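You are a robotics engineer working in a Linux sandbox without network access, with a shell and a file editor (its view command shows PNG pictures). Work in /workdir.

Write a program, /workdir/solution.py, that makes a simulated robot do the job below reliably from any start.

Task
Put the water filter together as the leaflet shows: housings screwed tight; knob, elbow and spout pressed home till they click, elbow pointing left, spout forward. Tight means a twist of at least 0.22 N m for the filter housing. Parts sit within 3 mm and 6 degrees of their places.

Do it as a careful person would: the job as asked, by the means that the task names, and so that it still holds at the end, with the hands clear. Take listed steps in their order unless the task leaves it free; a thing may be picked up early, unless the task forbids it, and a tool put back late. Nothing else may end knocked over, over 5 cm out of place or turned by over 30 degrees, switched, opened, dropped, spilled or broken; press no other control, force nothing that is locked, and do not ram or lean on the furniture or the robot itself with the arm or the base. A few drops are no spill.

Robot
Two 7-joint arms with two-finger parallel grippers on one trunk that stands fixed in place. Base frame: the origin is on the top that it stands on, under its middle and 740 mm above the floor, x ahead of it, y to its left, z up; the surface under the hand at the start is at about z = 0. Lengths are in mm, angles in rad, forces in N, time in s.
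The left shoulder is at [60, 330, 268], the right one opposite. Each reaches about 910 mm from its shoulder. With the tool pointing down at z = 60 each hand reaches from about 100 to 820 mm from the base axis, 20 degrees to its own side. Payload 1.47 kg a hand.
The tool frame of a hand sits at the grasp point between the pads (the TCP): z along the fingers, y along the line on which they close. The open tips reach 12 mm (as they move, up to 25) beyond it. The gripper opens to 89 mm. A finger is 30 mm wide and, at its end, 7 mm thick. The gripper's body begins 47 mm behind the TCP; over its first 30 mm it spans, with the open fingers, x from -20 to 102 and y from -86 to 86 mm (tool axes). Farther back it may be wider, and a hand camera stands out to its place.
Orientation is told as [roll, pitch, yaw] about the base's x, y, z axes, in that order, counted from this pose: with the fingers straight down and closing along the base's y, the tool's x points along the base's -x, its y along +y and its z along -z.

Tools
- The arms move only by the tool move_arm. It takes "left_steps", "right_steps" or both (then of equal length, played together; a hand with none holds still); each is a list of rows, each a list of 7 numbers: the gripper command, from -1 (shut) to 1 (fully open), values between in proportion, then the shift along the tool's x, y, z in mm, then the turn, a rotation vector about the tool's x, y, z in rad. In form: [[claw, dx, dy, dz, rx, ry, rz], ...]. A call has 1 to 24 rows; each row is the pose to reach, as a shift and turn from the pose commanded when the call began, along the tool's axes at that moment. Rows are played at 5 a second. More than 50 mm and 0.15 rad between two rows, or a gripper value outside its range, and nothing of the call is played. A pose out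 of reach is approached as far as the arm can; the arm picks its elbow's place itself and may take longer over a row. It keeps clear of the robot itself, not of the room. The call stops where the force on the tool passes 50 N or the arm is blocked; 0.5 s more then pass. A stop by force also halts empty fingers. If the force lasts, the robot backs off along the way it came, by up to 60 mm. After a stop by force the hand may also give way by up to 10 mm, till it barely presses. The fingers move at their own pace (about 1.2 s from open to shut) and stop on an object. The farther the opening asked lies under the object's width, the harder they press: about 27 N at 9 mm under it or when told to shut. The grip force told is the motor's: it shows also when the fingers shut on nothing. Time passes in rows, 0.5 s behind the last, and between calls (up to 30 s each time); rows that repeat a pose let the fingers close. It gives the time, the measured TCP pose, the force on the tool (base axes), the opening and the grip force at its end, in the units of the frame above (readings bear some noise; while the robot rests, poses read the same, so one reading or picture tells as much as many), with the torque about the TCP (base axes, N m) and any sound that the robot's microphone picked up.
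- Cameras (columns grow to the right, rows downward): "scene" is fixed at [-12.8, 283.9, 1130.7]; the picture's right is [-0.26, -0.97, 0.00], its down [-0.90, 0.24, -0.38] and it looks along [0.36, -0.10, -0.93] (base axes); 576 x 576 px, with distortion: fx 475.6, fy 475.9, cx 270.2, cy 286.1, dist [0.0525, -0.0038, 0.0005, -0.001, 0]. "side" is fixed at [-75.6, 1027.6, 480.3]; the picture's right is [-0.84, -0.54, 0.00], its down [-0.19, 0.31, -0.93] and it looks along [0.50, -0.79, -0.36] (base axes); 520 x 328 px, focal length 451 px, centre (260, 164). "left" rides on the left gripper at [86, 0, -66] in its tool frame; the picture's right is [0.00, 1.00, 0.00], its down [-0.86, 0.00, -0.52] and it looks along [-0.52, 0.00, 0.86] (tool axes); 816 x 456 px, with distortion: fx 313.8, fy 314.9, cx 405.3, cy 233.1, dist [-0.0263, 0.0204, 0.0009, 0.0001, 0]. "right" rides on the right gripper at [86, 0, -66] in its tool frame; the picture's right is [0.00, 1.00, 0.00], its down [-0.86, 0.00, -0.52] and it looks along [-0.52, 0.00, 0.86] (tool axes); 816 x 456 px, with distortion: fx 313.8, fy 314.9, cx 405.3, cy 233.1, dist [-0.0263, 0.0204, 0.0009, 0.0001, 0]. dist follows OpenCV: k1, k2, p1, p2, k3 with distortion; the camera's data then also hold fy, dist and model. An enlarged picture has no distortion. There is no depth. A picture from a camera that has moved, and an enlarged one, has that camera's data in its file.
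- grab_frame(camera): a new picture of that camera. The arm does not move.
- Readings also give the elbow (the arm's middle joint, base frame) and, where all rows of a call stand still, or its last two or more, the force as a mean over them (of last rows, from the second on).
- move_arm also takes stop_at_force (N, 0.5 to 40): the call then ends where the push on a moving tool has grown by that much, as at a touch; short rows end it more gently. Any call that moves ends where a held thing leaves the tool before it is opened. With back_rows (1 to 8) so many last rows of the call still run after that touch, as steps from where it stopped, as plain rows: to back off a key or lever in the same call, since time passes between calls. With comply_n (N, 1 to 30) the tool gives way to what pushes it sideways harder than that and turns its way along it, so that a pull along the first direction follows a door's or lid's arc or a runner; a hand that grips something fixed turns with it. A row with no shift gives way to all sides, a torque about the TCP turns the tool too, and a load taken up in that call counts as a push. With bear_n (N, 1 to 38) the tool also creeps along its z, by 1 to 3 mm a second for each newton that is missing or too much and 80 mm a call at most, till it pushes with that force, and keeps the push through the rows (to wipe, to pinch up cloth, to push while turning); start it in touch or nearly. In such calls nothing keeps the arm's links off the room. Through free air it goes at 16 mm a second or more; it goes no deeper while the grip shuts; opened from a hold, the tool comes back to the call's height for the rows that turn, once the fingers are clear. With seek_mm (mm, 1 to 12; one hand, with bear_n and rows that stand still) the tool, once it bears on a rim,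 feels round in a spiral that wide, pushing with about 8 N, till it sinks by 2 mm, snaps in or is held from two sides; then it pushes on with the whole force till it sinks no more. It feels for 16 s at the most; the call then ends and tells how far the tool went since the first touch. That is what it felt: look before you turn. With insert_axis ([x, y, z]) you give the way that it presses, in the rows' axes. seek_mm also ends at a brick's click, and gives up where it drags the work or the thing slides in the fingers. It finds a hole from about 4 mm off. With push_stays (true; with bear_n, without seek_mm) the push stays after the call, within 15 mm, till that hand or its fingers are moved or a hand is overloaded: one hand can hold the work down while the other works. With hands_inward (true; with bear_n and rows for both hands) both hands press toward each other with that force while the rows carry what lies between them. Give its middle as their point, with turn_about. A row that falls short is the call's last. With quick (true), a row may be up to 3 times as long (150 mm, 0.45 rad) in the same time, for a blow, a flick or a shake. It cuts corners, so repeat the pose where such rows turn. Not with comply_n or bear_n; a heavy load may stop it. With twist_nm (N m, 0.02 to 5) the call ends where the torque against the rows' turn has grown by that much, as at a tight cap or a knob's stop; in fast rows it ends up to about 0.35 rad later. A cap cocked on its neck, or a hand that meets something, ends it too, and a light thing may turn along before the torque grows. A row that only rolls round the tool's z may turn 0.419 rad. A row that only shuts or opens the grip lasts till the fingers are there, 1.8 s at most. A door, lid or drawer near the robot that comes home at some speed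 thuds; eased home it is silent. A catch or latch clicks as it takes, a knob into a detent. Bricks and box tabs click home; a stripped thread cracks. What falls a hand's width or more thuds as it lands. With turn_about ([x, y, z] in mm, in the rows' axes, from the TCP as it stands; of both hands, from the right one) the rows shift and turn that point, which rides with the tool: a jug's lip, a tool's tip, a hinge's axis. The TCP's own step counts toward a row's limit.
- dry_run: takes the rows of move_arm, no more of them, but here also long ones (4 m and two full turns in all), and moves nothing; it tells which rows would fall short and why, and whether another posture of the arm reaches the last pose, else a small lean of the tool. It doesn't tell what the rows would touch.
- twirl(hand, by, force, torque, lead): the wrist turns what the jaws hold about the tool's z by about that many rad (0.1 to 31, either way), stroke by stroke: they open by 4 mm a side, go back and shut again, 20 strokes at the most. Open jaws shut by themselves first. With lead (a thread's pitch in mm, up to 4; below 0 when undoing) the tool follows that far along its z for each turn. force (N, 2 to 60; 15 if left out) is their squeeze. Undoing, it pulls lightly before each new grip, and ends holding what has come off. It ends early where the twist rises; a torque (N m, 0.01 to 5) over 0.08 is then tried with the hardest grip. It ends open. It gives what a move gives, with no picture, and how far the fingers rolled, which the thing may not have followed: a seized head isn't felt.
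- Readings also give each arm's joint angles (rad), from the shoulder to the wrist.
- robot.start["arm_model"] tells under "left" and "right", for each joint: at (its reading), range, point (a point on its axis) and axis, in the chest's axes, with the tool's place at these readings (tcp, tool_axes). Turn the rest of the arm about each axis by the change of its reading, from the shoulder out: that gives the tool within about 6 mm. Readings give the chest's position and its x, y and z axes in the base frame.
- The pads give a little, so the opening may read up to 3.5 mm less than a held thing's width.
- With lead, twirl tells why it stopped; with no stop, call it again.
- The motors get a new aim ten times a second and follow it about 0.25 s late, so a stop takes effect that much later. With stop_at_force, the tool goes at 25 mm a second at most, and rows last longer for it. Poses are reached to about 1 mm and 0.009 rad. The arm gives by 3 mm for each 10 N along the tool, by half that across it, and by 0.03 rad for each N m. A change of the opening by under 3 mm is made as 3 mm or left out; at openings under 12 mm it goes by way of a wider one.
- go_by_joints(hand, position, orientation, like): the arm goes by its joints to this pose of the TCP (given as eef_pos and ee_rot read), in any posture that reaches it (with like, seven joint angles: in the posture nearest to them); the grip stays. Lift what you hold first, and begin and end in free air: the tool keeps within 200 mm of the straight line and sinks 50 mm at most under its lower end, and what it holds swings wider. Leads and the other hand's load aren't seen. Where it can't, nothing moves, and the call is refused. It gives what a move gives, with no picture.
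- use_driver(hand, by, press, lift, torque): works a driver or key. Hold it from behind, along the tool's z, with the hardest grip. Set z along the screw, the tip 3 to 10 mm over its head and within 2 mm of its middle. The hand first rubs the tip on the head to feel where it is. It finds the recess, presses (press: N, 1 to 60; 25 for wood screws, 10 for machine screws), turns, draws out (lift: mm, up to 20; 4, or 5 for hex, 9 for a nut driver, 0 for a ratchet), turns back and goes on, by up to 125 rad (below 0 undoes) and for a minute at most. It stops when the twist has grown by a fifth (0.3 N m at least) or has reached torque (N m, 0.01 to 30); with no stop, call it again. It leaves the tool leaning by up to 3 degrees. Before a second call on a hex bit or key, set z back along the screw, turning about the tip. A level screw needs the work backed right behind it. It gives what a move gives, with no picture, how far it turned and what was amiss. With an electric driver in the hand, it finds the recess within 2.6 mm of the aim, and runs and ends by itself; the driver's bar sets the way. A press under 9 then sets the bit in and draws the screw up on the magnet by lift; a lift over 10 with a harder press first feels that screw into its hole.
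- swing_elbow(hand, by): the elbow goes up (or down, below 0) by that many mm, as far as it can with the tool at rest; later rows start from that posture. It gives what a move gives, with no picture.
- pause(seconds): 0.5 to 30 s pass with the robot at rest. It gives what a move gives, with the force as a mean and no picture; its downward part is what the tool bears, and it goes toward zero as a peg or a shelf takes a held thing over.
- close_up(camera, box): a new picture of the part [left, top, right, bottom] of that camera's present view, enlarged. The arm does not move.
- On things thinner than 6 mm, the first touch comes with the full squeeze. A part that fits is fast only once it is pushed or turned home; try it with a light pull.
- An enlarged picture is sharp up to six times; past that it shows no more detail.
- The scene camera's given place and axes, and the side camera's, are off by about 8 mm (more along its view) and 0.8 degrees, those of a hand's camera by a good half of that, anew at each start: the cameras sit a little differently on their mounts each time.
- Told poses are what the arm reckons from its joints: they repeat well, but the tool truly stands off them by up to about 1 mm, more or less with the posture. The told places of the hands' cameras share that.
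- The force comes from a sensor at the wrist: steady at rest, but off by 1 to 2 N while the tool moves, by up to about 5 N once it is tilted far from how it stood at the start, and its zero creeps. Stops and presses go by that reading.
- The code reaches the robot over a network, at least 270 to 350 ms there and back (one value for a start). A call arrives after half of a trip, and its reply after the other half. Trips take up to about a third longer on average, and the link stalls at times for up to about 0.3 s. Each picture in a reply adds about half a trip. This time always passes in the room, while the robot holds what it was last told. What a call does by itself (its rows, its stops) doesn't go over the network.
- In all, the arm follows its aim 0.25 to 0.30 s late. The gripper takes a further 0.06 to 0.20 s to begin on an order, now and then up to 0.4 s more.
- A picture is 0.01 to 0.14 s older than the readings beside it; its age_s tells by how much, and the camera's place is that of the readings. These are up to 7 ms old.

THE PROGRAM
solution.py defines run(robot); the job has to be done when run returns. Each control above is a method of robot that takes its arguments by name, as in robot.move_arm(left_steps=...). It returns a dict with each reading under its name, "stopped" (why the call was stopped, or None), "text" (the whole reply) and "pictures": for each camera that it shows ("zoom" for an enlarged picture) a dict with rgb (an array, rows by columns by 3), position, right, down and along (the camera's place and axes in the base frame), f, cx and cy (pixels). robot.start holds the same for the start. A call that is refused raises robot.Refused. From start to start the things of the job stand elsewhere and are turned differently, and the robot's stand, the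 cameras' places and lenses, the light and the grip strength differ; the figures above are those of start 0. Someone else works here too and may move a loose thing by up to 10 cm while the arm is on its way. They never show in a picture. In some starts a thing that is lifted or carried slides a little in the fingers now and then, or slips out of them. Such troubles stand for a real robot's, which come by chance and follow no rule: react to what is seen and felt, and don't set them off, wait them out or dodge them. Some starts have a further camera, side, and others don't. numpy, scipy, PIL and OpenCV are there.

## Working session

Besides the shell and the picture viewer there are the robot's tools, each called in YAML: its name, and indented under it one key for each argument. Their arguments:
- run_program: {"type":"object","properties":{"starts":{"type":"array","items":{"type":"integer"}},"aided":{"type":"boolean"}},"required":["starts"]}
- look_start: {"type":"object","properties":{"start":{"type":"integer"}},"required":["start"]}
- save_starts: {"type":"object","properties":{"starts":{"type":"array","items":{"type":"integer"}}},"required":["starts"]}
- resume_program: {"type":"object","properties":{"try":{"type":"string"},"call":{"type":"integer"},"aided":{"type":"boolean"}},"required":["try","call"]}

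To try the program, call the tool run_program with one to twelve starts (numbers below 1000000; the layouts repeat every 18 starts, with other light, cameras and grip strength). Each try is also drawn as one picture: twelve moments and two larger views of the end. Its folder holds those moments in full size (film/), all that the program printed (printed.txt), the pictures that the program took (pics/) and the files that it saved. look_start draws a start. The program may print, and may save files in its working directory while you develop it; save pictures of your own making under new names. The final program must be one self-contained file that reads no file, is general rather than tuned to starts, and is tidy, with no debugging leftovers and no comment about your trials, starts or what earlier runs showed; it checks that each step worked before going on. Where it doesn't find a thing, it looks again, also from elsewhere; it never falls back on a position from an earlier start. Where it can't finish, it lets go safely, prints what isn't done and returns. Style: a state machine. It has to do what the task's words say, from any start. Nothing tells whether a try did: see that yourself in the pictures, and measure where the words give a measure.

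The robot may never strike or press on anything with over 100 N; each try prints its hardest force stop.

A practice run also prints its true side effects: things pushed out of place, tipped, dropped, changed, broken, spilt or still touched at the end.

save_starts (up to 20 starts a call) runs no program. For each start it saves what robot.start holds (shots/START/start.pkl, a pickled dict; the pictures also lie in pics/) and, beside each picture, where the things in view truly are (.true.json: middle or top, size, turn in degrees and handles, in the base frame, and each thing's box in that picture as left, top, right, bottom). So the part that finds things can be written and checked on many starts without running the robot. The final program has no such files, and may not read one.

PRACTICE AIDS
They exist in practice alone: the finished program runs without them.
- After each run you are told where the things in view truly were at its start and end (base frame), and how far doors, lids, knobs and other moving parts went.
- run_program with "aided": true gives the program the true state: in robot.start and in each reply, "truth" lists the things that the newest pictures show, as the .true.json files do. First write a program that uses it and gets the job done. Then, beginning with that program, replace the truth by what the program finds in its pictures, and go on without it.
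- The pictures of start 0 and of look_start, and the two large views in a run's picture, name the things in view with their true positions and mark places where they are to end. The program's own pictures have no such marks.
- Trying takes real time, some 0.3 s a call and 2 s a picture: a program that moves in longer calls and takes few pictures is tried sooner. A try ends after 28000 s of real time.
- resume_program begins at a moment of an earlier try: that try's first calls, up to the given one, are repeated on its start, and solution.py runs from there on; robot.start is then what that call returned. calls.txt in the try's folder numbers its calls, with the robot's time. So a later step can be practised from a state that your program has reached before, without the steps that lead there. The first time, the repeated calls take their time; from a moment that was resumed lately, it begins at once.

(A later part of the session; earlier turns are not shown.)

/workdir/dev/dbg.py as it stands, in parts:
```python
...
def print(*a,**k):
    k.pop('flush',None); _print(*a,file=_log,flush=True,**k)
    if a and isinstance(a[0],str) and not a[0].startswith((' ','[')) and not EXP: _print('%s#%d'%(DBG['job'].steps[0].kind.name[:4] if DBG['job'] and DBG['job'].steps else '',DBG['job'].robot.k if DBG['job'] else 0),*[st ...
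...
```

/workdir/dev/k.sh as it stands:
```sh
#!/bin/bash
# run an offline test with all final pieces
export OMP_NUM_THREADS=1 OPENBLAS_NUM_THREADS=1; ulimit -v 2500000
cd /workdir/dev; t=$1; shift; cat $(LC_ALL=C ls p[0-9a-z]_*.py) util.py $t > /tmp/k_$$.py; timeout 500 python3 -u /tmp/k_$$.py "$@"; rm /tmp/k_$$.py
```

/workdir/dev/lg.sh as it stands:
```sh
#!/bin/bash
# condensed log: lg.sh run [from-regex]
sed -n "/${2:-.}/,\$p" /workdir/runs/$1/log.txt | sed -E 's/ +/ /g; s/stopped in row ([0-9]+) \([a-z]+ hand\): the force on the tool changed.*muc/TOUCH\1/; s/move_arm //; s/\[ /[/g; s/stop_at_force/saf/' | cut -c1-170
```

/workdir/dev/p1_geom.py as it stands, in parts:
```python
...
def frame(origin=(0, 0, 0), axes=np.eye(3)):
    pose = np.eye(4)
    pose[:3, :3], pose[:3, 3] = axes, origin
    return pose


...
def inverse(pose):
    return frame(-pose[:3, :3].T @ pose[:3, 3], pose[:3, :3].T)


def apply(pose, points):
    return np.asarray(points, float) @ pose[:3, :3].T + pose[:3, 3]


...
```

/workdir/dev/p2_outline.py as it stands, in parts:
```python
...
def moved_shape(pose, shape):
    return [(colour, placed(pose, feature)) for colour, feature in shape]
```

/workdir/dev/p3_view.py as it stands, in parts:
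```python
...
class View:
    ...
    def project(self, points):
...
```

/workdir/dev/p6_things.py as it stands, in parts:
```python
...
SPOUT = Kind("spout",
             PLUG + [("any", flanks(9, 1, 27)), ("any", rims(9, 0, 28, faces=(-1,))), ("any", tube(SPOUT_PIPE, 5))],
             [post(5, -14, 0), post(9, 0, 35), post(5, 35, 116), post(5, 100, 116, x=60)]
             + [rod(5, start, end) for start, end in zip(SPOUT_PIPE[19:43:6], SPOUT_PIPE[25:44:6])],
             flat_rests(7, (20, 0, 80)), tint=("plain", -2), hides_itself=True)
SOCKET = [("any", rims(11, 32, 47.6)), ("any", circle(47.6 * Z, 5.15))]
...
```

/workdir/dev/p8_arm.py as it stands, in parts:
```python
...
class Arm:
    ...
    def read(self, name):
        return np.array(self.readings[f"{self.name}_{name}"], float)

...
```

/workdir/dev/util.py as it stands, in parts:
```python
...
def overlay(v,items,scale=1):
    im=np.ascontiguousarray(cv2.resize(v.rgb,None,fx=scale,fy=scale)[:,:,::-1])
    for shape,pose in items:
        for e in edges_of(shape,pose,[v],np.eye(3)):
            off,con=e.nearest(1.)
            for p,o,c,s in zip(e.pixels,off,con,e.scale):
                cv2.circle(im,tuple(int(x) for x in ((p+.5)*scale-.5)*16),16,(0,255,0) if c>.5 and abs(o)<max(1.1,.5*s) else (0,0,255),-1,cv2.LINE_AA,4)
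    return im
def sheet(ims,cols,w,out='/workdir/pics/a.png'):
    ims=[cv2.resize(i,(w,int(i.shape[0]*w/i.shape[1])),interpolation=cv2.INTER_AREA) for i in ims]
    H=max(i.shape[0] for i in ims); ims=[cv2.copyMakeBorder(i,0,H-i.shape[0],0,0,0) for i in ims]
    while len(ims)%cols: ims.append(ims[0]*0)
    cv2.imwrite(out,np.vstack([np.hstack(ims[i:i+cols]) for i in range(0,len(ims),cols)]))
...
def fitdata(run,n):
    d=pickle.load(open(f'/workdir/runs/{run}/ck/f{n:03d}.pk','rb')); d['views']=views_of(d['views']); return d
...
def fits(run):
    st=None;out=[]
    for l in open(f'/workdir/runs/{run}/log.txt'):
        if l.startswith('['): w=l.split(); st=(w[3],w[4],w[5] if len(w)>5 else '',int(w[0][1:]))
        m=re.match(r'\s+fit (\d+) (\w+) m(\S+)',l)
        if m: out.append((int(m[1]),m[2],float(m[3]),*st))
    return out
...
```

```bash
cd /workdir/dev; ./lg.sh 032_start190
```

```text
[671 t1201 cpu0] ALIGN right elbow
 fit 1 find_again m0.69 n125 moved [-2. -0.2 0.6] [-0.1 0.1 0.3] -> [334.6 -271.2 0.6] [0. 0.2 38.4]
 fit 2 measure_hold m0.50 n32 moved [-0. 0.4 -0.2] [0.2 0.1 1.3] -> [197.7 -361.4 136.6] [-0.1 -0.1 -140.7]
 #676 {'saf': 6} at [196.6 -373. 112.3] op 16.0 F[-0.3 0.4 -0.3] T[0.0, -0.04, 0.0] tip [-0.8 -0.4 11.9]
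 fit 3 find_again m0.69 n39 moved [1.2 0.4 0.6] [-0.1 0.1 -0.1] -> [335.8 -270.8 0.6] [0. 0.1 38.3]
 fit 4 measure_hold m0.49 n31 moved [0.1 0.2 -0.2] [0.1 -0.1 0.7] -> [197.6 -361.8 95.1] [-0. 0.1 -141. ]
 #681 {'saf': 6} at [195.3 -374.5 103.4] op 16.0 F[-0.4 0.4 -0.4] T[0.0, -0.05, -0.01] tip [0.7 -0.1 3.9]
[681 t1213 cpu0] TAP right elbow
 #682 {'saf': 6} at [194.6 -381.8 104.3] op 16.0 F[-0.2 0.5 -0.3] T[-0.01, -0.04, 0.0] tip [5.8 5.1 4.8]
 #683 {'saf': 3} at [194.6 -382.1 98.5] op 16.0 F[-0.2 0.5 0.1] T[-0.01, -0.02, 0.01] TOUCH6 tip [6. 5.4 -1. ]
 fit 5 measure_hold m0.52 n33 moved [-0.4 -0.7 -0.2] [-0.2 -0.1 1.4] -> [195.1 -371.2 84. ] [0. -0. -140.]
 #688 {'saf': 3} at [195.7 -374.3 98.3] op 16.0 F[-0.1 0.7 0.2] T[0.01, -0.06, 0.0] TOUCH4 tip [0.8 0.6 -0.3]
 #691 {'saf': 3} at [196.6 -371.8 98.3] op 16.0 F[-0.4 0.6 -0.4] T[-0.02, -0.07, -0.01] TOUCH4 tip [-1.5 -0.7 -0.4]
 #694 {'saf': 3} at [194.9 -373.6 98.6] op 16.0 F[-0.4 0.4 0.1] T[-0.01, -0.05, 0.0] TOUCH4 tip [1.1 -0.6 -0. ]
 #697 {'saf': 3} at [197.7 -373.6 98.6] op 16.0 F[-0.3 0.5 0.3] T[0.0, -0.04, 0.0] TOUCH4 tip [-1.2 1.4 -0. ]
 #700 {'saf': 3} at [195.3 -371.8 97.6] op 16.0 F[-0.3 0.9 -0.1] T[-0.07, -0.05, 0.02] TOUCH5 tip [-0.7 -1.5 -0.9]
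 #701 {'saf': 6} at [195.3 -371.3 90.5] op 16.0 F[0.6 1.4 -0.3] T[0.01, -0.09, 0.0] tip [-0.9 -1.9 -8.1]
[701 t1239 cpu1] PRESS right elbow
 #702 {'saf': 7} at [195.6 -371.4 87.4] op 16.0 F[1.7 1.2 -0.4] T[-0.03, -0.06, 0.0] tip [-1.1 -1.6 -11.2]
 fit 6 measure_hold m0.47 n29 moved [-0.1 0. 0. ] [0.3 -0.5 -0. ] -> [196.2 -360.8 70.8] [0.2 0.7 -141.9]
[704 t1241 cpu1] RELEASE right elbow
[707 t1246 cpu1] VERIFY right elbow
 fit 7 find_again m0.58 n123 moved [0.6 -0.3 0.7] [-0.1 0.2 0. ] -> [335.2 -271.4 0.7] [0.1 0.2 38.4]
[709 t1248 cpu1] INSPECT right elbow
 closely 8 elbow True [211.6 -351.8 49.3] [-0.1 -0.2 -141.6] -> [212.9 -349.9 48.6] [0.6 0.4 -147.8] true [205. -355. 57.] y30.0 t0 d[0.4 0.5 -0.4]
[720 t1272 cpu3] CHOOSE right elbow
 chose right elbow [212.9 -349.9 48.6] [0. 0. -147.8] grip cost 6 rise 31.0
[720 t1272 cpu4] APPROACH right elbow
 fit 9 find_again m0.53 n48 moved [-0.8 -0.1 0.5] [0.1 -0.1 -0. ] -> [204.7 -354.6 57.1] [0. 0.2 -147.8]
 true [205. -355. 57.] y30.0 t0 d[-0.3 0.4 0.1]
 fit 10 find_again m0.64 n57 moved [0.1 0.3 -0.4] [0.1 -0.1 -0. ] -> [204.8 -354.3 56.7] [0.1 0.3 -147.8]
 true [205. -355. 57.] y30.0 t0 d[-0.2 0.7 -0.3]
[728 t1287 cpu4] GRIP right elbow
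 #730 {'saf': 6} at [198.1 -373.9 82.9] op 30.8 F[-0.2 0.5 -0.6] T[0.05, -0.01, -0.01] 
[731 t1293 cpu4] PRESS right elbow
 fit 11 measure_hold m0.45 n27 moved [0.1 0.3 0.1] [0. -0.2 1.5] -> [197.8 -359.3 68.6] [-0. 0.8 -146.7]
[734 t1296 cpu4] RELEASE right elbow
[737 t1300 cpu4] VERIFY right elbow
 fit 12 find_again m0.65 n89 moved [0.8 0.5 0.4] [0.1 0.2 -0.3] -> [336. -270.9 0.4] [0.2 0.1 38.1]
[739 t1301 cpu4] INSPECT right elbow
 closely 13 elbow True [211.9 -350.7 48.7] [-0.2 -0.1 -141.9] -> [212.7 -350. 48.6] [0.9 0.1 -140.8] true [206. -356. 57.] y38.0 t0 d[-0.1 0.6 -0.4]
[750 t1326 cpu7] CHOOSE right elbow
 chose right elbow [212.7 -350. 48.6] [0. 0. -140.8] grip cost 5.5 rise 16.0
[750 t1326 cpu8] APPROACH right elbow
 fit 14 find_again m0.54 n53 moved [-0.4 0.6 -0.1] [0. -0. -0.] -> [205.5 -355. 56.5] [0. 0. -140.8]
 true [206. -356. 57.] y38.0 t0 d[-0.5 1. -0.5]
[756 t1341 cpu8] TAMP right elbow
 #759 {'saf': 32} at [218. -356.1 101.3] op 0.0 F[-0.8 0.9 1.9] T[-0.02, -0.01, 0.01] stopped in row 15 (right hand): the force on the tool changed by as mu ['snap']
[760 t1349 cpu8] RELEASE right elbow
[763 t1353 cpu8] VERIFY right elbow
 fit 15 find_again m0.61 n128 moved [-0.2 0.1 0.2] [0.1 0.2 -0.1] -> [335.8 -270.8 0.2] [0.2 0.1 38.1]
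 fit 16 on_verify m0.58 n53 moved [0.6 0.1 -0.8] [0.4 -0. 0.5] -> [205.4 -355.8 55.8] [-0.5 0.2 -141.4]
[767 t1356 cpu8] INSPECT right spout
[767 t1356 cpu8] CHOOSE right spout
 chose right spout [345.8 -636. 19. ] [-0.5 -0.3 -96.4] grip cost 0.0 rise 66.0
[767 t1356 cpu9] APPROACH right spout
 fit 17 find_again m0.60 n88 moved [1.5 0.4 -0.2] [0. -0.3 2.6] -> [344.8 -663.4 86.7] [-0.2 -0.2 -93.8]
 true [345. -659. 88.] y-4.0 t2 d[-0.2 -4.4 -1.3]
 fit 18 find_again m0.65 n94 moved [-0.1 0.1 -0. ] [0.1 0. -0. ] -> [344.7 -663.3 86.7] [-0.2 -0.1 -93.8]
 true [345. -659. 88.] y-4.0 t2 d[-0.3 -4.3 -1.3]
[774 t1369 cpu9] GRIP right spout
 #776 {'saf': 6} at [346.6 -634.8 135.9] op 23.9 F[0. 0.6 0.6] T[-0.06, -0.02, 0.01] 
[779 t1378 cpu9] CARRY right spout
 to base [443.1 -169.2 47.9] [-0.1 0.2 -51.9]
[780 t1382 cpu9] ALIGN right spout
 fit 19 find_again m0.61 n240 moved [0.8 0.8 0.1] [0.3 -0.1 0.1] -> [336.7 -270.1 0.1] [0.1 -0.3 38.2]
 fit 20 measure_hold m0.53 n62 moved [-0.3 -0.8 0. ] [-0.1 0.1 1. ] -> [443.3 -169.8 222.1] [-0.2 -0. -51.1]
[784 t1385 cpu10] TAP right spout
 #785 {'saf': 6} at [451.1 -169.5 198.3] op 9.9 F[-0.1 0.6 0. ] T[-0.06, -0.05, 0.01] tip [5.5 5.3 17.6]
 #786 {'saf': 3} at [451.5 -169.4 177.8] op 9.9 F[-0.3 0.4 0.8] T[-0.07, -0.01, 0.01] stopped in row 17 (right hand): the force on the tool changed by as mu tip [5.6 5.6 
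 fit 21 measure_hold m0.42 n49 moved [-0.6 0.3 -0. ] [-0.2 -0.6 0.5] -> [462.5 -153.4 173.1] [0.4 -0.3 -51.1]
 fit 22 sight_socket m0.63 n37 moved [0.1 -0.5 -0. ] [-0. -0. -0.] -> [443.6 -168.7 0.9] [0.1 -0.3 38.2]
 fit 23 sight_socket m0.42 n35 moved [0.6 1.5 -0. ] [0. -0. 0.] -> [464.2 -151.9 68.3] [0.5 -0.4 -51.1]
 #794 {'saf': 3} at [444.5 -169.6 177.8] op 9.9 F[0. 0.8 0.6] T[-0.07, -0.03, 0.0] TOUCH5 tip [-0.3 1.3 -0. ]
 #797 {'saf': 3} at [442.7 -171.2 177.8] op 9.9 F[-0.1 0.4 0.9] T[-0.03, 0.0, 0.0] TOUCH4 tip [-0.1 -1.1 0. ]
 #800 {'saf': 3} at [445. -170.9 177.8] op 9.9 F[0.1 0.5 0.7] T[-0.05, -0.02, 0.0] TOUCH5 tip [1.1 0.9 -0. ]
 #803 {'saf': 3} at [442.4 -169.8 177.7] op 9.9 F[0.1 0.4 0.8] T[-0.03, -0.02, 0.0] TOUCH5 tip [-1.4 -0.5 -0.1]
 #806 {'saf': 3} at [443.9 -172.7 177.8] op 9.9 F[-0.1 0.6 0.7] T[-0.08, 0.01, 0.01] TOUCH5 tip [1.8 -1.1 0. ]
 #809 {'saf': 3} at [443.4 -168.3 177.9] op 9.9 F[-0.2 0.4 0.7] T[-0.02, -0.06, 0.01] TOUCH4 tip [-2. 1.3 0.1]
 #812 {'saf': 3} at [444.3 -170.9 177.8] op 9.9 F[0.1 0.6 0.8] T[-0.05, -0.01, 0.0] TOUCH5 tip [0.6 0.4 0. ]
 fit 24 measure_hold m0.44 n52 moved [-0.3 -0.2 -0. ] [-0.7 0.5 0. ] -> [463.9 -153.7 172.8] [-0.4 0.1 -52. ]
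 fit 25 sight_socket m0.65 n38 moved [0.1 0.4 -0. ] [-0. -0. -0.] -> [443.7 -168.3 0.9] [0.1 -0.3 38.2]
 fit 26 sight_socket m0.25 n24 moved [0.6 0.9 -0. ] [-0. 0. 0.] -> [463.8 -153.3 67.8] [-0.4 0.2 -52. ]
 #820 {'saf': 3} at [444. -170.2 177.7] op 9.9 F[0.2 0.5 0.9] T[-0.04, 0.01, 0.0] TOUCH4 tip [0.1 1.2 -0.1]
 #823 {'saf': 3} at [444.9 -172.1 177.8] op 9.9 F[0. 0.4 0.9] T[-0.04, -0.03, 0.0] TOUCH4 tip [2.2 0.8 0. ]
 #826 {'saf': 3} at [443.5 -168.9 177.7] op 9.9 F[-0.1 0.7 0.8] T[-0.1, -0.02, 0.0] TOUCH4 tip [-2.1 1. -0.1]
 #829 {'saf': 3} at [443.9 -169.1 177.7] op 9.9 F[-0.2 0.4 0.9] T[-0.03, -0.06, 0.01] TOUCH4 tip [-0.8 1.8 -0.1]
 #832 {'saf': 3} at [441.1 -169.9 177.8] op 9.9 F[-0.1 0.5 0.7] T[-0.05, -0.02, 0.01] TOUCH4 tip [-1.9 -0.9 0. ]
 #835 {'saf': 3} at [445.6 -171.3 177.9] op 9.9 F[0. 0.4 0.9] T[-0.04, -0.05, 0.01] TOUCH4 tip [1. 1.4 0.1]
 #838 {'saf': 3} at [444.5 -173.3 177.6] op 9.9 F[-0.1 0.5 0.9] T[-0.04, -0.01, 0.01] TOUCH4 tip [2.9 -0.3 -0.2]
 fit 27 measure_hold m0.50 n56 moved [-0.6 -0.3 -0. ] [-0.4 -0.3 -0.3] -> [463.4 -154.1 172.7] [0.3 -0.6 -51.7]
 fit 28 sight_socket m0.67 n39 moved [0.1 0.2 -0. ] [-0. -0. -0.] -> [443.8 -168.1 0.9] [0.1 -0.3 38.2]
 fit 29 sight_socket m0.31 n28 moved [-0. -0.1 -0. ] [0. -0. 0.] -> [464.2 -154.7 68. ] [0.3 -0.6 -51.8]
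 #846 {'saf': 3} at [442.7 -168.8 177.6] op 9.9 F[0.3 0.6 0.9] T[-0.07, 0.05, 0.01] TOUCH4 tip [-3.4 0.2 -0.2]
 #849 {'saf': 3} at [443.7 -168.3 177.9] op 9.9 F[-0.2 0.3 0.7] T[-0.04, 0.03, 0.0] TOUCH4 tip [-1.9 0.8 0.1]
 #852 {'saf': 3} at [442.1 -169.6 177.6] op 9.9 F[0. 0.5 0.9] T[-0.04, -0.04, 0.01] TOUCH4 tip [-2.3 -0.1 -0.2]
 #855 {'saf': 3} at [444.4 -168.9 177.6] op 9.9 F[-0.3 0.3 0.7] T[-0.03, -0.01, 0.01] TOUCH4 tip [-0.9 1. -0.2]
 #858 {'saf': 3} at [447. -170. 177.7] op 9.9 F[-0.2 0.4 0.7] T[-0.08, 0.02, 0.0] TOUCH4 tip [1.1 3.2 -0.1]
 #861 {'saf': 3} at [441.5 -169.6 177.7] op 9.9 F[0. 0.4 0.9] T[-0.04, 0.04, 0.01] TOUCH4 tip [-2.1 -1.8 -0.1]
tap: the spout does not find the hole
[861 t1485 cpu10] RECOVER right spout
[862 t1487 cpu10] CARRY right spout
 to base [443.7 -168.3 48.9] [0.3 0.1 -51.8]
[863 t1488 cpu10] ALIGN right spout
 fit 30 find_again m0.62 n245 moved [-0.4 -0.6 -0. ] [0.3 -0.1 0. ] -> [336.5 -270.6 -0. ] [0.1 -0.3 38.2]
 fit 31 measure_hold m0.45 n53 moved [-1. -0.5 -0. ] [1. -0.1 -0.2] -> [442.4 -169.1 222.9] [0.7 0.8 -51.9]
[867 t1491 cpu11] TAP right spout
 #868 {'saf': 6} at [452.4 -171.5 195.8] op 9.9 F[0.2 0.7 -0.4] T[-0.06, -0.01, 0.01] tip [5.4 5.8 18.1]
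 #869 {'saf': 3} at [453.1 -171.3 177.8] op 9.9 F[-0.1 0.4 0.7] T[-0.01, -0.02, 0.0] stopped in row 15 (right hand): the force on the tool changed by as mu tip [5.5 6.4 0
 fit 32 measure_hold m0.57 n65 moved [0.5 -0.2 0. ] [-0.5 -1.4 0.1] -> [463.1 -153.4 172.8] [1.2 -1. -51.4]
 fit 33 sight_socket m0.69 n40 moved [0.4 0.2 -0. ] [-0. -0. -0.] -> [443.8 -168.4 0.7] [0.1 -0.3 38.2]
 fit 34 sight_socket m0.44 n36 moved [0.3 -0.3 0. ] [0. -0. 0.] -> [467.1 -154.3 68. ] [1.2 -1. -51.4]
 #877 {'saf': 3} at [444.3 -170.6 177.7] op 9.9 F[0.3 0.3 0.3] T[0.01, 0.01, 0.0] TOUCH4 tip [1.2 -0.5 -0.1]
 #880 {'saf': 3} at [444.5 -169.3 177.7] op 9.9 F[-0.2 0.6 0.5] T[-0.06, 0.0, 0.02] TOUCH4 tip [-0.7 -0.2 -0.1]
 #883 {'saf': 3} at [445.5 -169.9 177.4] op 9.9 F[0.1 0.5 0.4] T[-0.04, -0.01, 0.01] TOUCH4 tip [-0.3 1.4 -0.4]
 #886 {'saf': 3} at [446.4 -170.2 177.6] op 9.9 F[0.2 0.5 0.7] T[-0.03, 0.0, 0.0] TOUCH5 tip [2.1 1.4 -0.2]
 #889 {'saf': 3} at [443.9 -167.7 177.5] op 9.9 F[0.1 0.3 0.7] T[-0.02, 0.03, 0.01] TOUCH5 tip [-2.4 0.3 -0.3]
 #892 {'saf': 3} at [442.8 -170.7 177.7] op 9.9 F[0.1 0.4 0.4] T[-0.03, 0.02, 0.01] TOUCH5 tip [-0.1 -0.9 -0.1]
 #895 {'saf': 3} at [445.5 -169.8 177.5] op 9.9 F[-0.1 0.5 0.6] T[-0.04, 0.01, 0.02] TOUCH4 tip [0. 0.4 -0.3]
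 fit 35 measure_hold m0.57 n65 moved [-0.5 -0.1 -0. ] [0.7 0.6 0. ] -> [463.6 -153.8 172.6] [0.6 1. -51.5]
 fit 36 sight_socket m0.63 n37 moved [-0.1 0. -0. ] [-0. -0. -0.] -> [443.7 -168.4 0.7] [0.1 -0.3 38.2]
 fit 37 sight_socket m0.42 n35 moved [-0.2 0.9 -0. ] [-0. 0. 0.] -> [463.1 -151. 67.7] [0.6 1. -51.6]
 #903 {'saf': 3} at [445.1 -170.3 177.8] op 9.9 F[-0.1 0.9 0.6] T[-0.09, -0.01, 0.01] TOUCH5 tip [-0.1 -0.5 -0. ]
 #906 {'saf': 3} at [446.5 -171.6 177.4] op 9.9 F[0.6 0.5 0.6] T[0.0, -0.03, 0.01] TOUCH5 tip [1.4 1.1 -0.4]
 #909 {'saf': 3} at [445.2 -172.4 177.7] op 9.9 F[0.4 0.6 0.7] T[-0.03, 0.02, 0.0] TOUCH4 tip [1.6 -1.7 -0.1]
 #912 {'saf': 3} at [445.8 -172. 179.8] op 9.9 F[0. 0.1 0.6] T[0.0, -0.05, 0.02] TOUCH3 tip [1.3 0.2 2. ]
 #915 {'saf': 3} at [443.7 -171.3 179.8] op 9.9 F[-0.3 0.3 0.8] T[-0.02, 0.02, 0.01] TOUCH3 tip [-0.8 -1. 2. ]
 #918 {'saf': 3} at [446.5 -172.5 179.9] op 9.9 F[0. 0.4 0.4] T[-0.04, -0.05, 0.01] TOUCH3 tip [3.6 -0.1 2.1]
 #921 {'saf': 3} at [446.8 -170.2 179.7] op 9.9 F[0.1 0.2 0.3] T[-0.02, 0.0, 0.01] TOUCH3 tip [0.2 1.6 1.9]
 fit 38 measure_hold m0.59 n67 moved [-0.6 -0.2 0. ] [0.2 -0.2 -1.2] -> [463.3 -153.6 172.8] [0.5 0.1 -52.9]
 fit 39 sight_socket m0.65 n38 moved [-0.3 0.1 -0. ] [-0. -0. -0.] -> [443.4 -168.3 0.7] [0.1 -0.3 38.2]
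 fit 40 sight_socket m0.48 n39 moved [-0.5 0.7 -0. ] [-0. 0. -0.] -> [463.4 -152.1 67.9] [0.6 0.1 -52.9]
 #929 {'saf': 3} at [446.9 -172.2 179.6] op 9.9 F[0.1 0.2 0.6] T[-0.01, 0.04, 0.01] TOUCH3 tip [1.1 -0.7 1.9]
 #932 {'saf': 3} at [444.6 -172.3 179.9] op 9.9 F[0.3 0.2 0.6] T[-0.02, 0.07, 0.01] TOUCH3 tip [0.5 -1. 2.2]
 #935 {'saf': 3} at [443.5 -171.8 179.9] op 9.9 F[0.1 0.1 0.4] T[0.02, 0.02, 0.01] TOUCH3 tip [-0.1 -2.5 2.2]
 #938 {'saf': 3} at [448.7 -171.9 179.8] op 9.9 F[0.3 0.1 0.8] T[-0.01, 0.02, 0.01] TOUCH3 tip [2. 1.1 2.1]
 #941 {'saf': 3} at [446.6 -173. 179.8] op 9.9 F[0.3 0.5 0.5] T[-0.04, 0.0, 0.01] TOUCH3 tip [2.3 0.4 2.1]
 #944 {'saf': 3} at [445.7 -174.5 179.7] op 9.9 F[0.1 0.4 0.7] T[-0.05, 0.0, 0.02] TOUCH3 tip [2.2 -2.9 2. ]
tap: the spout does not find the hole
[944 t1588 cpu11] RECOVER right spout
[945 t1589 cpu11] CARRY right spout
 to holder [247.7 -621.3 20.4] [0. 0. 41.2]
[948 t1597 cpu13] ALIGN right spout
 fit 41 find_again m0.38 n33 moved [-1.2 0.1 -0.2] [-0. -0. 0.] -> [246.4 -621.3 20.2] [-0. -0. -93.8]
 fit 42 measure_hold m0.60 n69 moved [-0.2 -0. 0. ] [-1.4 1.1 -0.1] -> [247.5 -621. 194.4] [-0.3 2.1 41.2]
[952 t1600 cpu13] TAP right spout
 #953 {'saf': 6} at [248.9 -611.1 167.2] op 9.9 F[0.2 0.4 -0.2] T[-0.04, 0.01, 0.01] tip [6.1 4.6 17.9]
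 #954 {'saf': 3} at [248.8 -611. 152.2] op 9.9 F[0.3 0.3 0.7] T[0.0, 0.02, 0.01] stopped in row 12 (right hand): the force on the tool changed by as mu tip [6.1 4.7 2.9]
 fit 43 measure_hold m0.58 n67 moved [0.4 0.6 -0. ] [1.5 -1.5 1.4] -> [247.3 -612.9 141.7] [-0.2 -2.4 42.6]
 #959 {'saf': 3} at [248.6 -619.5 151.5] op 9.9 F[0. 0.4 0.7] T[-0.05, 0.03, 0.02] TOUCH5 tip [-0.5 -0.5 -0.6]
 #962 {'saf': 3} at [249. -617.8 151.7] op 9.9 F[0.2 0. 0.6] T[0.02, 0.03, 0.01] TOUCH5 tip [0.9 0.5 -0.4]
 #965 {'saf': 3} at [246.4 -618.7 151.8] op 9.9 F[0.4 0.3 0.6] T[0.0, 0.03, 0.01] TOUCH4 tip [-1.6 1.6 -0.3]
 #968 {'saf': 3} at [249.9 -619.3 151.9] op 9.9 F[0.2 0.5 0.7] T[-0.03, 0.0, 0.01] TOUCH4 tip [2.1 -1.7 -0.2]
 #971 {'saf': 3} at [247.6 -620.3 151.7] op 9.9 F[0.2 0.5 0.8] T[-0.04, -0.01, 0.02] TOUCH4 tip [-2. -0.5 -0.4]
 #974 {'saf': 3} at [249.5 -619. 151.8] op 9.9 F[0. 0.6 0.8] T[-0.03, 0.0, 0.01] TOUCH4 tip [0.3 -0.6 -0.3]
 #977 {'saf': 3} at [247.6 -618.5 151.9] op 9.9 F[0.3 0.4 0.8] T[-0.05, 0.0, 0.0] TOUCH4 tip [0.6 0.4 -0.2]
 fit 44 measure_hold m0.59 n68 moved [0.2 -0.2 0. ] [0. 0.1 -0.9] -> [246. -620.4 141.3] [-0. -0.3 40.4]
 #982 {'saf': 3} at [250.3 -617.3 151.8] op 9.9 F[0.5 0.4 0.8] T[-0.04, 0.03, 0.01] TOUCH4 tip [2.4 -0.9 -0.3]
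 #985 {'saf': 3} at [245.9 -617.7 151.7] op 9.9 F[0.2 0.6 0.7] T[-0.05, 0.02, 0.01] TOUCH4 tip [-0.8 2.9 -0.4]
 #988 {'saf': 3} at [249.2 -616.8 151.6] op 9.9 F[0.3 0.4 0.7] T[-0.05, 0.01, 0.02] TOUCH4 tip [1.6 -0. -0.5]
 #991 {'saf': 3} at [247. -617.5 151.7] op 9.9 F[0.1 0.5 0.6] T[-0.01, 0.0, 0.01] TOUCH4 tip [0.6 1.5 -0.4]
 #994 {'saf': 3} at [249.4 -620.7 151.8] op 9.9 F[0.1 0.5 0.7] T[-0.02, 0.02, 0.01] TOUCH4 tip [-1.3 -1.8 -0.3]
 #997 {'saf': 3} at [246.6 -618.8 151.7] op 9.9 F[0.2 0.2 0.6] T[-0.05, 0.02, 0.02] TOUCH4 tip [-0.7 0.7 -0.4]
 #1000 {'saf': 3} at [249.4 -619.4 151.7] op 9.9 F[0. 0.3 0.6] T[-0.04, -0.01, 0.0] TOUCH4 tip [1. -1.6 -0.4]
 fit 45 measure_hold m0.59 n68 moved [-0.4 -0.2 -0. ] [0. -0.2 1.1] -> [247.1 -621.8 141.2] [-0.2 -0.4 42.5]
 #1005 {'saf': 3} at [249.9 -616.5 151.7] op 9.9 F[0. 0.6 0.3] T[-0.06, -0.03, 0.02] TOUCH4 tip [1.8 0.8 -0.4]
 #1008 {'saf': 3} at [245.9 -619.9 150.9] op 9.9 F[-0.3 -0.3 0.4] T[-0.11, 0.06, 0.01] TOUCH5 tip [-3.6 0.9 -1.2]
 #1009 {'saf': 6} at [245.4 -619.7 143.2] op 9.9 F[-2.1 -0.4 -0.1] T[-0.11, 0.27, 0.01] tip [-3.5 1.5 -8.9]
[1009 t1675 cpu13] SLIDE right spout
 #1010 {'saf': 7} at [245.4 -619.6 140.9] op 9.9 F[-1.6 -0.9 0.9] T[-0.2, 0.21, 0.0] tip [-3.7 1.2 -11.2]
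 #1011 {'saf': 4} at [244.9 -620.1 138.3] op 9.9 F[-1.1 0. 0.9] T[-0.05, 0.12, 0.0] TOUCH4 tip [-3.6 1.2 -13.8]
[1011 t1678 cpu13] RELEASE right spout
[1014 t1683 cpu13] INSPECT right spout
[1014 t1683 cpu13] CHOOSE right spout
 chose right spout [246.4 -621.3 20.2] [0. 0. 41.2] grip cost 4.0 rise 51.0
[1014 t1683 cpu14] APPROACH right spout
 fit 46 find_again m0.28 n47 moved [-16. 6.7 -0.2] [0.2 0.2 -8.6] -> [251.8 -595.9 87.8] [0.2 0.1 32.6]
 true [279. -566. 12.] y-125.0 t92 d[-11.3 -36.6 76. ]
approach: the spout is not where it was
[1018 t1687 cpu14] RECOVER right spout
[1018 t1687 cpu14] SURVEY right spout
 survey 1 3 views
 found base [335.9 -268.8 -0.4] [0.2 -0.3 38.2] True T [337. -271. 31.] y38.0 t0 d[-4.4 -0.6 39.3]
 found spout [227.1 -612.8 7.6] [-90.2 -0.3 -23.9] False T [279. -566. 12.] y-125.0 t92 d[1.3 3.9 -4.4]
[1028 t1708 cpu18] MAKE_ROOM right spout
[1028 t1708 cpu18] INSPECT right spout
 closely 47 spout True [227.1 -612.8 7.6] [-90.2 -0.3 -23.9] -> [227.5 -614.9 6.6] [-91.2 -0.8 -24.2] true [279. -566. 12.] y-125.0 t92 d[2.1 1.4 -6.4]
[1037 t1731 cpu22] CHOOSE right spout
choose: there is no room to take the spout
[1037 t1731 cpu22] RECOVER right spout
[1038 t1735 cpu22] SURVEY right spout
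 survey 2 12 views
 found base [336.8 -271.3 -1.4] [0.1 -0.2 37.8] True T [337. -271. 31.] y38.0 t0 d[-3.5 -3. 38.3]
 found spout [225.7 -618. 16.1] [-90.1 0.1 -24.2] False T [279. -566. 12.] y-125.0 t92 d[0.2 -1.6 3.9]
[1078 t1793 cpu31] MAKE_ROOM right spout
[1078 t1793 cpu31] INSPECT right spout
 closely 48 spout True [225.7 -618. 16.1] [-90.1 0.1 -24.2] -> [231.6 -613.5 10.7] [91.2 -4.5 155.6] true [279. -566. 12.] y-125.0 t92 d[-45.2 25.9 -0.4]
[1087 t1818 cpu35] CHOOSE right spout
choose: there is no room to take the spout
[1087 t1818 cpu35] RECOVER right spout
[1088 t1822 cpu35] SURVEY right spout
 survey 3 12 views
 found base [336.5 -271.4 -2. ] [0.1 -0.1 37.8] True T [337. -271. 31.] y38.0 t0 d[-3.8 -3.1 37.8]
 found spout [226.4 -614.5 12.4] [-90.3 0.2 -24.2] False T [279. -566. 12.] y-125.0 t92 d[1. 1.7 -0. ]
[1128 t1881 cpu43] MAKE_ROOM right spout
[1128 t1881 cpu43] INSPECT right spout
 closely 49 spout True [226.4 -614.5 12.4] [-90.3 0.2 -24.2] -> [225. -616.7 13.6] [-92.2 0.4 -24.3] true [279. -566. 12.] y-125.0 t92 d[-0.4 -0.5 -1.2]
[1137 t1904 cpu46] CHOOSE right spout
choose: there is no room to take the spout
[1137 t1904 cpu46] RECOVER right spout
[1138 t1907 cpu46] SURVEY right spout
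 survey 4 12 views
 found base [336.5 -271.7 -1.8] [0.1 -0.1 37.9] True T [337. -271. 31.] y38.0 t0 d[-3.7 -3.3 38. ]
 found spout [228.4 -615.1 21.1] [-94.2 -2.5 -23. ] False T [279. -566. 12.] y-125.0 t92 d[2. 2. 5.4]
[1178 t1970 cpu72] MAKE_ROOM right spout
[1178 t1970 cpu72] INSPECT right spout
 closely 50 spout True [228.4 -615.1 21.1] [-94.2 -2.5 -23. ] -> [226.1 -618.8 6.1] [-89.7 -1.1 -23.6] true [279. -566. 12.] y-125.0 t92 d[0.1 -2. -5. ]
[1187 t2011 cpu76] CHOOSE right spout
choose: there is no room to take the spout
[1187 t2011 cpu76] RECOVER right spout
[1188 t2016 cpu76] SURVEY right spout
 survey 5 12 views
 found base [336.4 -271.6 -1.6] [0. -0.1 37.8] True T [337. -271. 31.] y38.0 t0 d[-3.8 -3.1 38.1]
 found spout [226.4 -614.5 13.4] [-90.4 0.2 -24.3] False T [279. -566. 12.] y-125.0 t92 d[1. 1.7 0.8]
[1228 t2077 cpu85] MAKE_ROOM right spout
[1228 t2077 cpu85] INSPECT right spout
 closely 51 spout True [226.4 -614.5 13.4] [-90.4 0.2 -24.3] -> [227.4 -616.2 16.5] [-93.1 0.3 -24.2] true [279. -566. 12.] y-125.0 t92 d[1.9 -0. 0.6]
[1237 t2102 cpu88] CHOOSE right spout
choose: there is no room to take the spout
[1237 t2102 cpu88] RECOVER right spout
[1238 t2106 cpu88] SURVEY right spout
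 survey 6 12 views
 found base [336.3 -271.5 -1.7] [0. -0. 37.7] True T [337. -271. 31.] y38.0 t0 d[-3.8 -3. 38.1]
 found spout [229.6 -615. 29. ] [-97.7 -3.4 -22.2] False T [279. -566. 12.] y-125.0 t92 d[2.6 2.4 9.6]
[1278 t2166 cpu113] MAKE_ROOM right spout
[1278 t2166 cpu113] INSPECT right spout
 closely 52 spout True [229.6 -615. 29. ] [-97.7 -3.4 -22.2] -> [226.6 -613.7 11.1] [-91.8 -5.9 -23.9] true [279. -566. 12.] y-125.0 t92 d[1. 2.8 -0.1]
[1287 t2206 cpu117] CHOOSE right spout
choose: there is no room to take the spout
[1287 t2206 cpu117] RECOVER right spout
[1288 t2210 cpu117] SURVEY right spout
 survey 7 12 views
 found base [336.5 -271.7 -1.8] [0. -0. 37.9] True T [337. -271. 31.] y38.0 t0 d[-3.7 -3.2 38. ]
 found spout [228.1 -614.8 20.4] [-91.2 -12.9 -23.5] False T [279. -566. 12.] y-125.0 t92 d[1.7 2.2 13.4]
[1328 t2271 cpu142] MAKE_ROOM right spout
[1328 t2271 cpu142] INSPECT right spout
 closely 53 spout True [228.1 -614.8 20.4] [-91.2 -12.9 -23.5] -> [236.5 -623.7 3.7] [-89.5 -2.3 -19.2] true [279. -566. 12.] y-125.0 t92 d[6.4 -2.9 -6.6]
[1337 t2312 cpu147] CHOOSE right spout
WATCHDOG
 rss 237
```

```bash
cd /workdir/dev; cat > t41.py <<'EOF'
ims=[]
for a,b in ((22,23),(25,26),(33,34),(39,40)):
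    A=fitdata('032_start190',a); B=fitdata('032_start190',b)
    im=overlay(B['views'][0],[(SOCKET,A['pose']),(SPOUT.shape,B['pose'])]); ims.append(im[:,150:-150])
for n in (21,45):
    d=fitdata('032_start190',n); ims.append(overlay(d['views'][0],[(moved_shape(inverse(frame((0,0,105))),SPOUT.shape),d['pose'])])[:,150:-150])
sheet(ims,3,640)
EOF
./k.sh t41.py
```

```text
(no output)
```

View /workdir/pics/a.png

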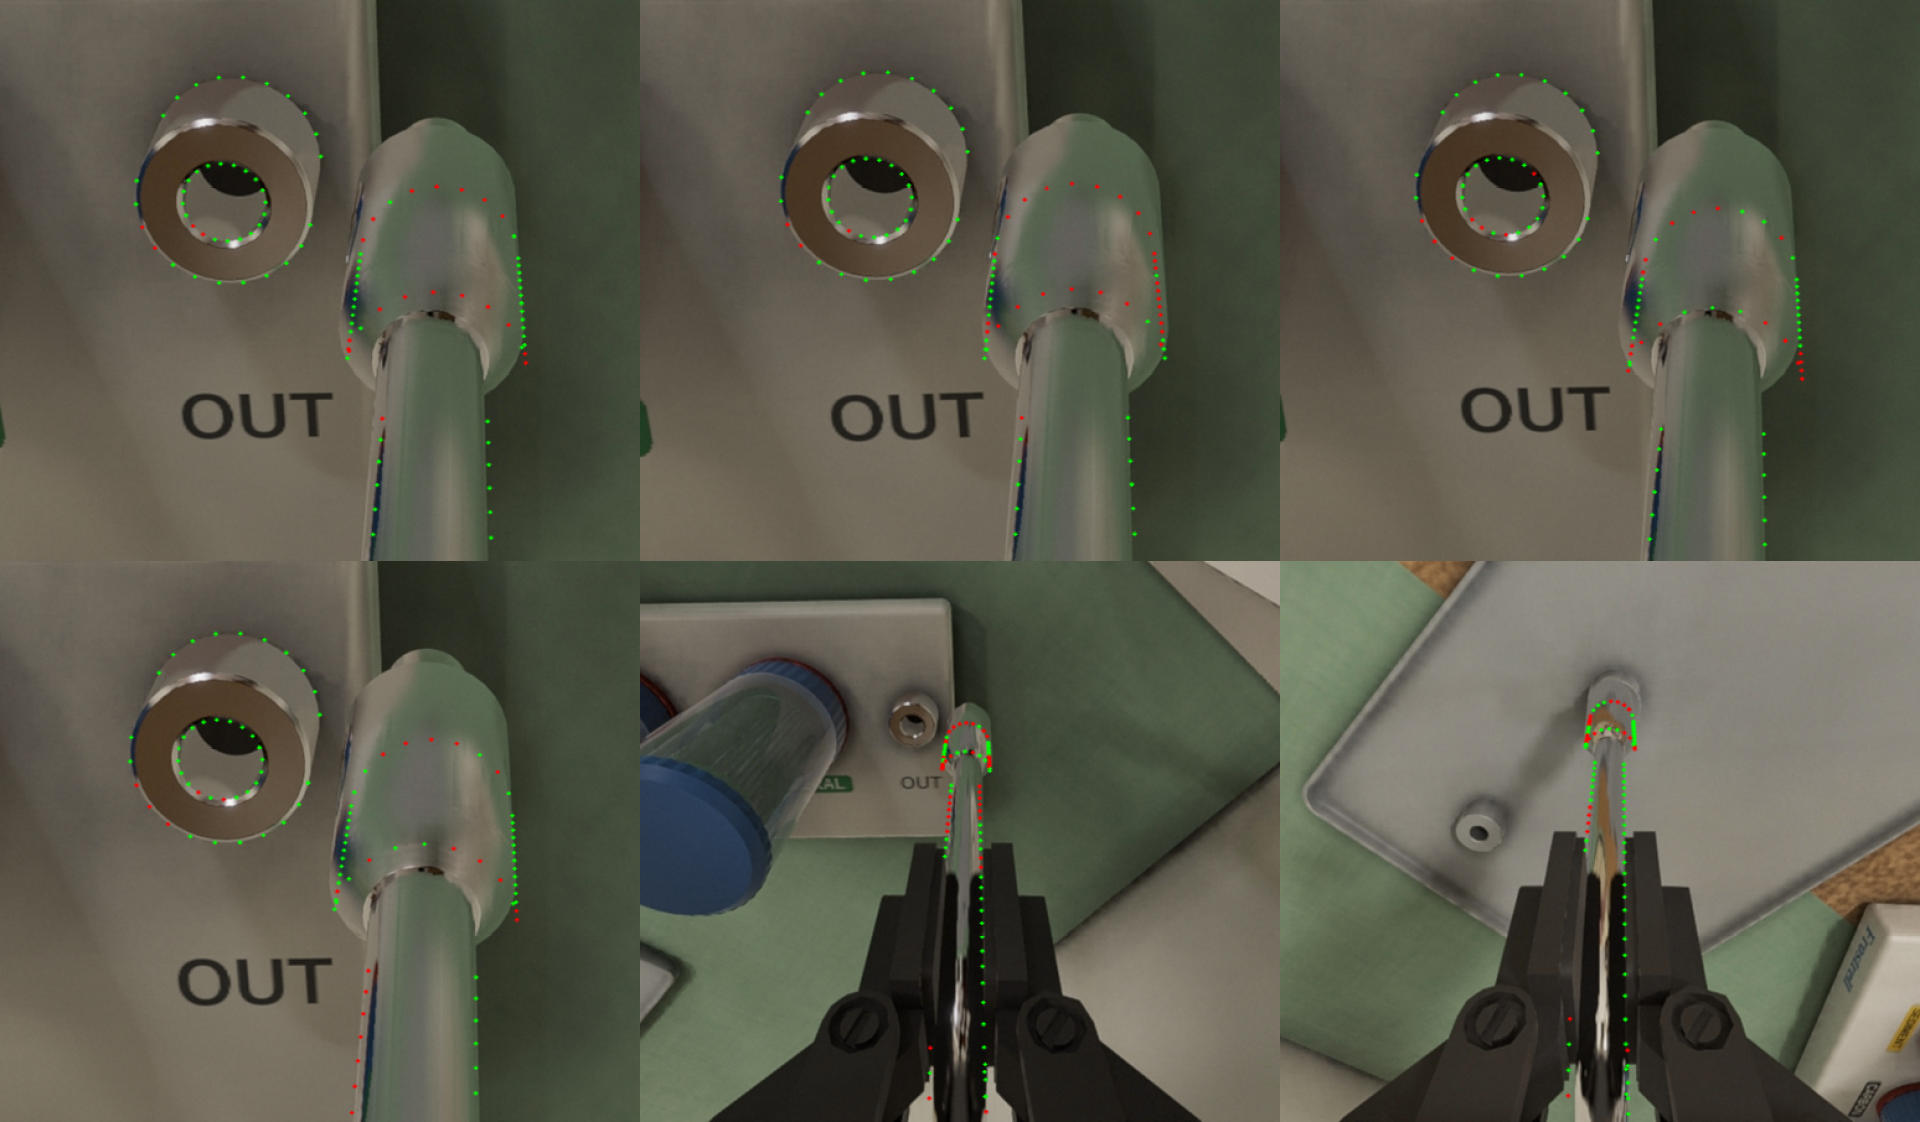

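```bash
cd /workdir/dev; cat > t42.py <<'EOF'
ims=[]
for n,P in ((49,None),(51,None)):
    d=fitdata('032_start190',n)
    for v in d['views']:
        px=v.project(apply(d['start'],[(0,0,12)]))[0].astype(int); r=int(45*v.focal[0]/np.linalg.norm(v.eye-d['start'][:3,3]))
        im=cv2.copyMakeBorder(v.rgb[:,:,::-1].copy(),400,400,400,400,0)[px[1]+400-r:px[1]+400+r,px[0]+400-r:px[0]+400+r]; print(r,v.focal); ims.append(cv2.resize(im,(600,600),interpolation=cv2.INTER_CUBIC))
sheet(ims,3,600)
EOF
./k.sh t42.py; grep -c sight_socket ../runs/*/log.txt | grep -v ":0"
```

```text
82 [412.2 412.2]
64 [321.9 321.9]
95 [378.1 378.1]
82 [408.6 408.6]
64 [321.2 321.2]
95 [378.1 378.1]
../runs/027_start103/log.txt:4
../runs/027_start37/log.txt:6
../runs/027_start40/log.txt:8
../runs/029_start180/log.txt:2
../runs/029_start181/log.txt:2
../runs/029_start184/log.txt:4
../runs/029_start185/log.txt:2
../runs/029_start188/log.txt:4
../runs/029_start192/log.txt:2
../runs/029_start194/log.txt:2
../runs/029_start197/log.txt:2
../runs/032_start190/log.txt:12
```

View /workdir/pics/a.png

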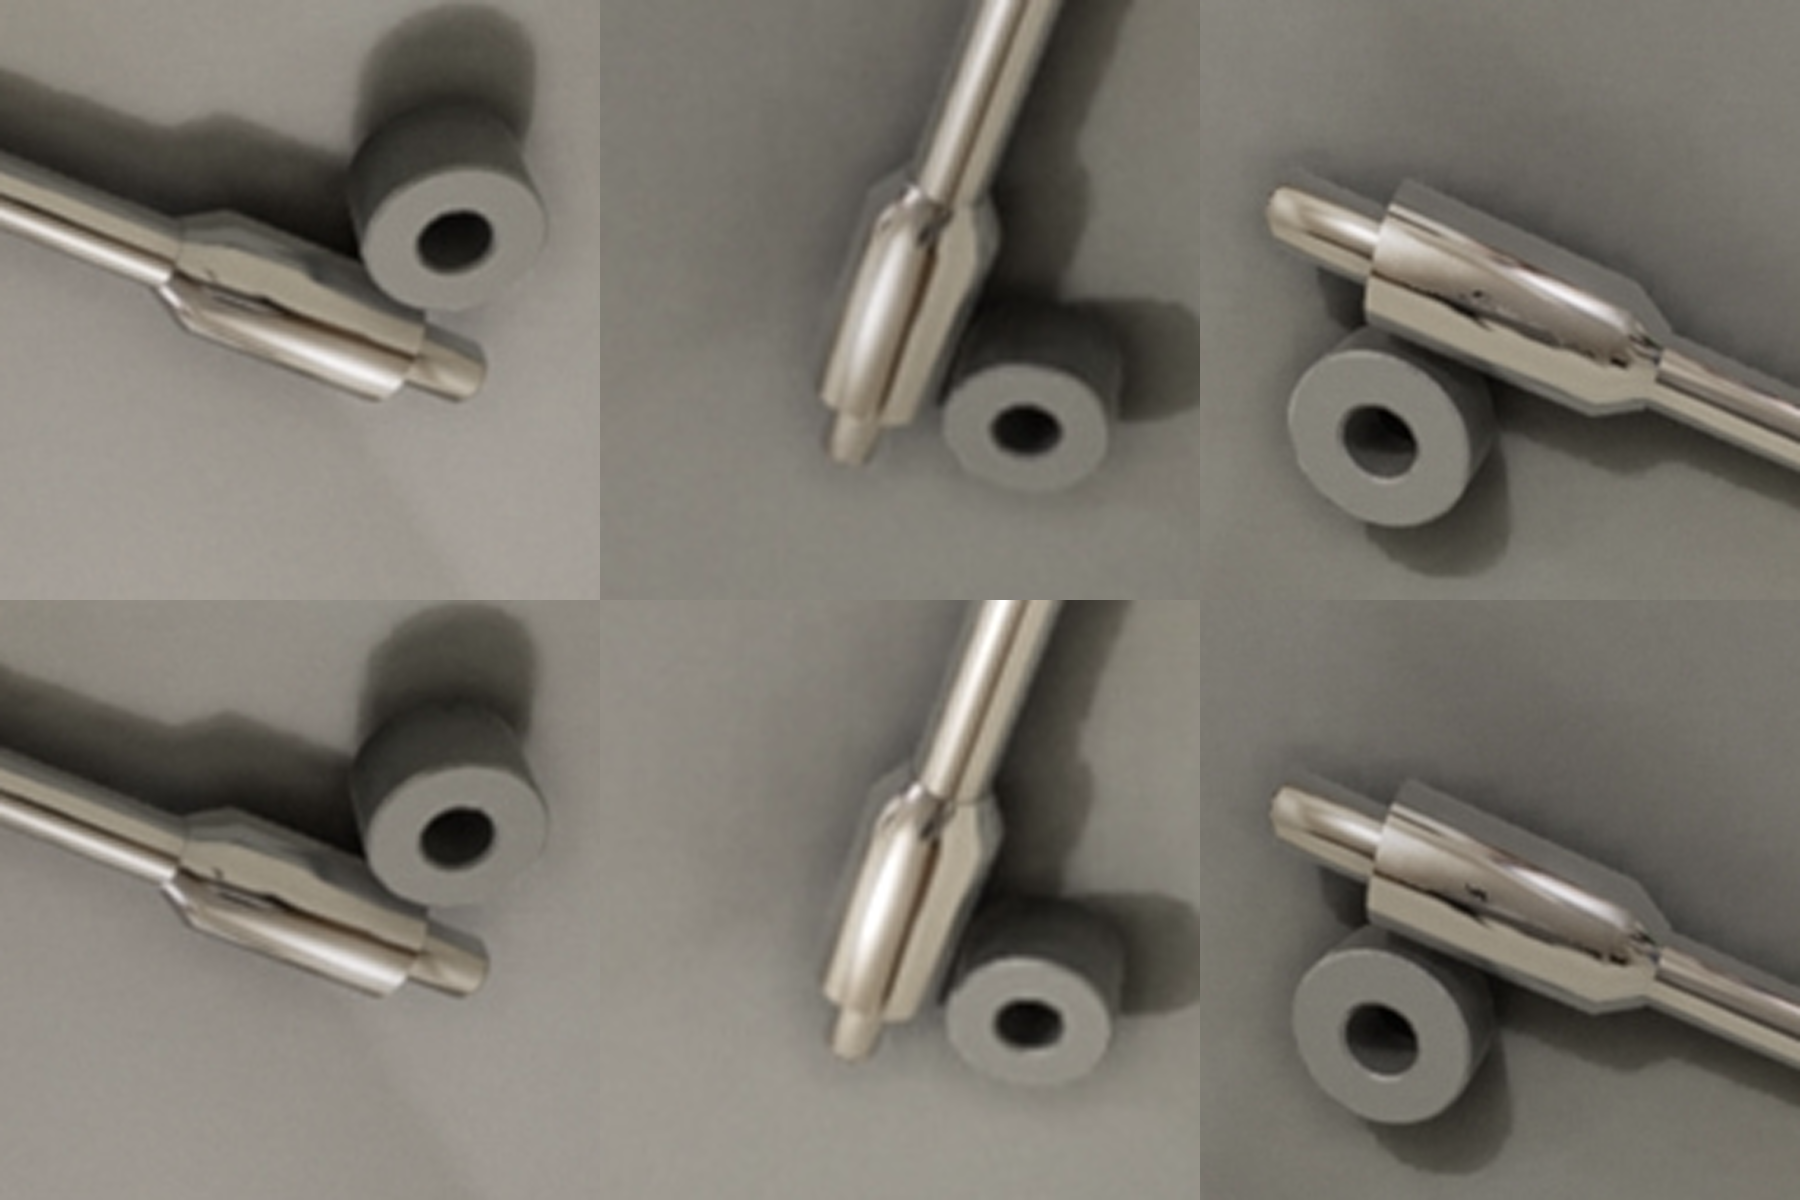

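```bash
cd /workdir/dev; cat > t43.py <<'EOF'
ims=[];L=[]
for f in sorted(glob.glob('/workdir/runs/0*/log.txt')):
    run=f.split('/')[3]
    S=[x for x in fits(run) if x[1]=='sight_socket'] if 'sight_socket' in open(f).read() else []
    for a,b in zip(S[::2],S[1::2]):
        B=fitdata(run,b[0]); v=B['views'][0]; L.append((run,a[0],b[0]))
        im=overlay(v,[(SPOUT.shape,B['pose'])]); c=v.project(apply(B['pose'],[(0,0,16)]))[0].astype(int); r=int(30*v.focal[0]/np.linalg.norm(v.eye-B['pose'][:3,3]))
        im=cv2.copyMakeBorder(im,400,400,400,400,0)[c[1]+400-r:c[1]+400+r,c[0]+400-r*2//3:c[0]+400+r*2//3].copy()
        im=cv2.resize(im,(280,420)); cv2.putText(im,'%s %d'%(run[9:],b[0]),(3,16),0,.6,(0,255,255),2); ims.append(im)
pickle.dump(L,open('/tmp/sights.pkl','wb')); print(len(L))
sheet(ims,7,280)
EOF
./k.sh t43.py
```

```text
25
```

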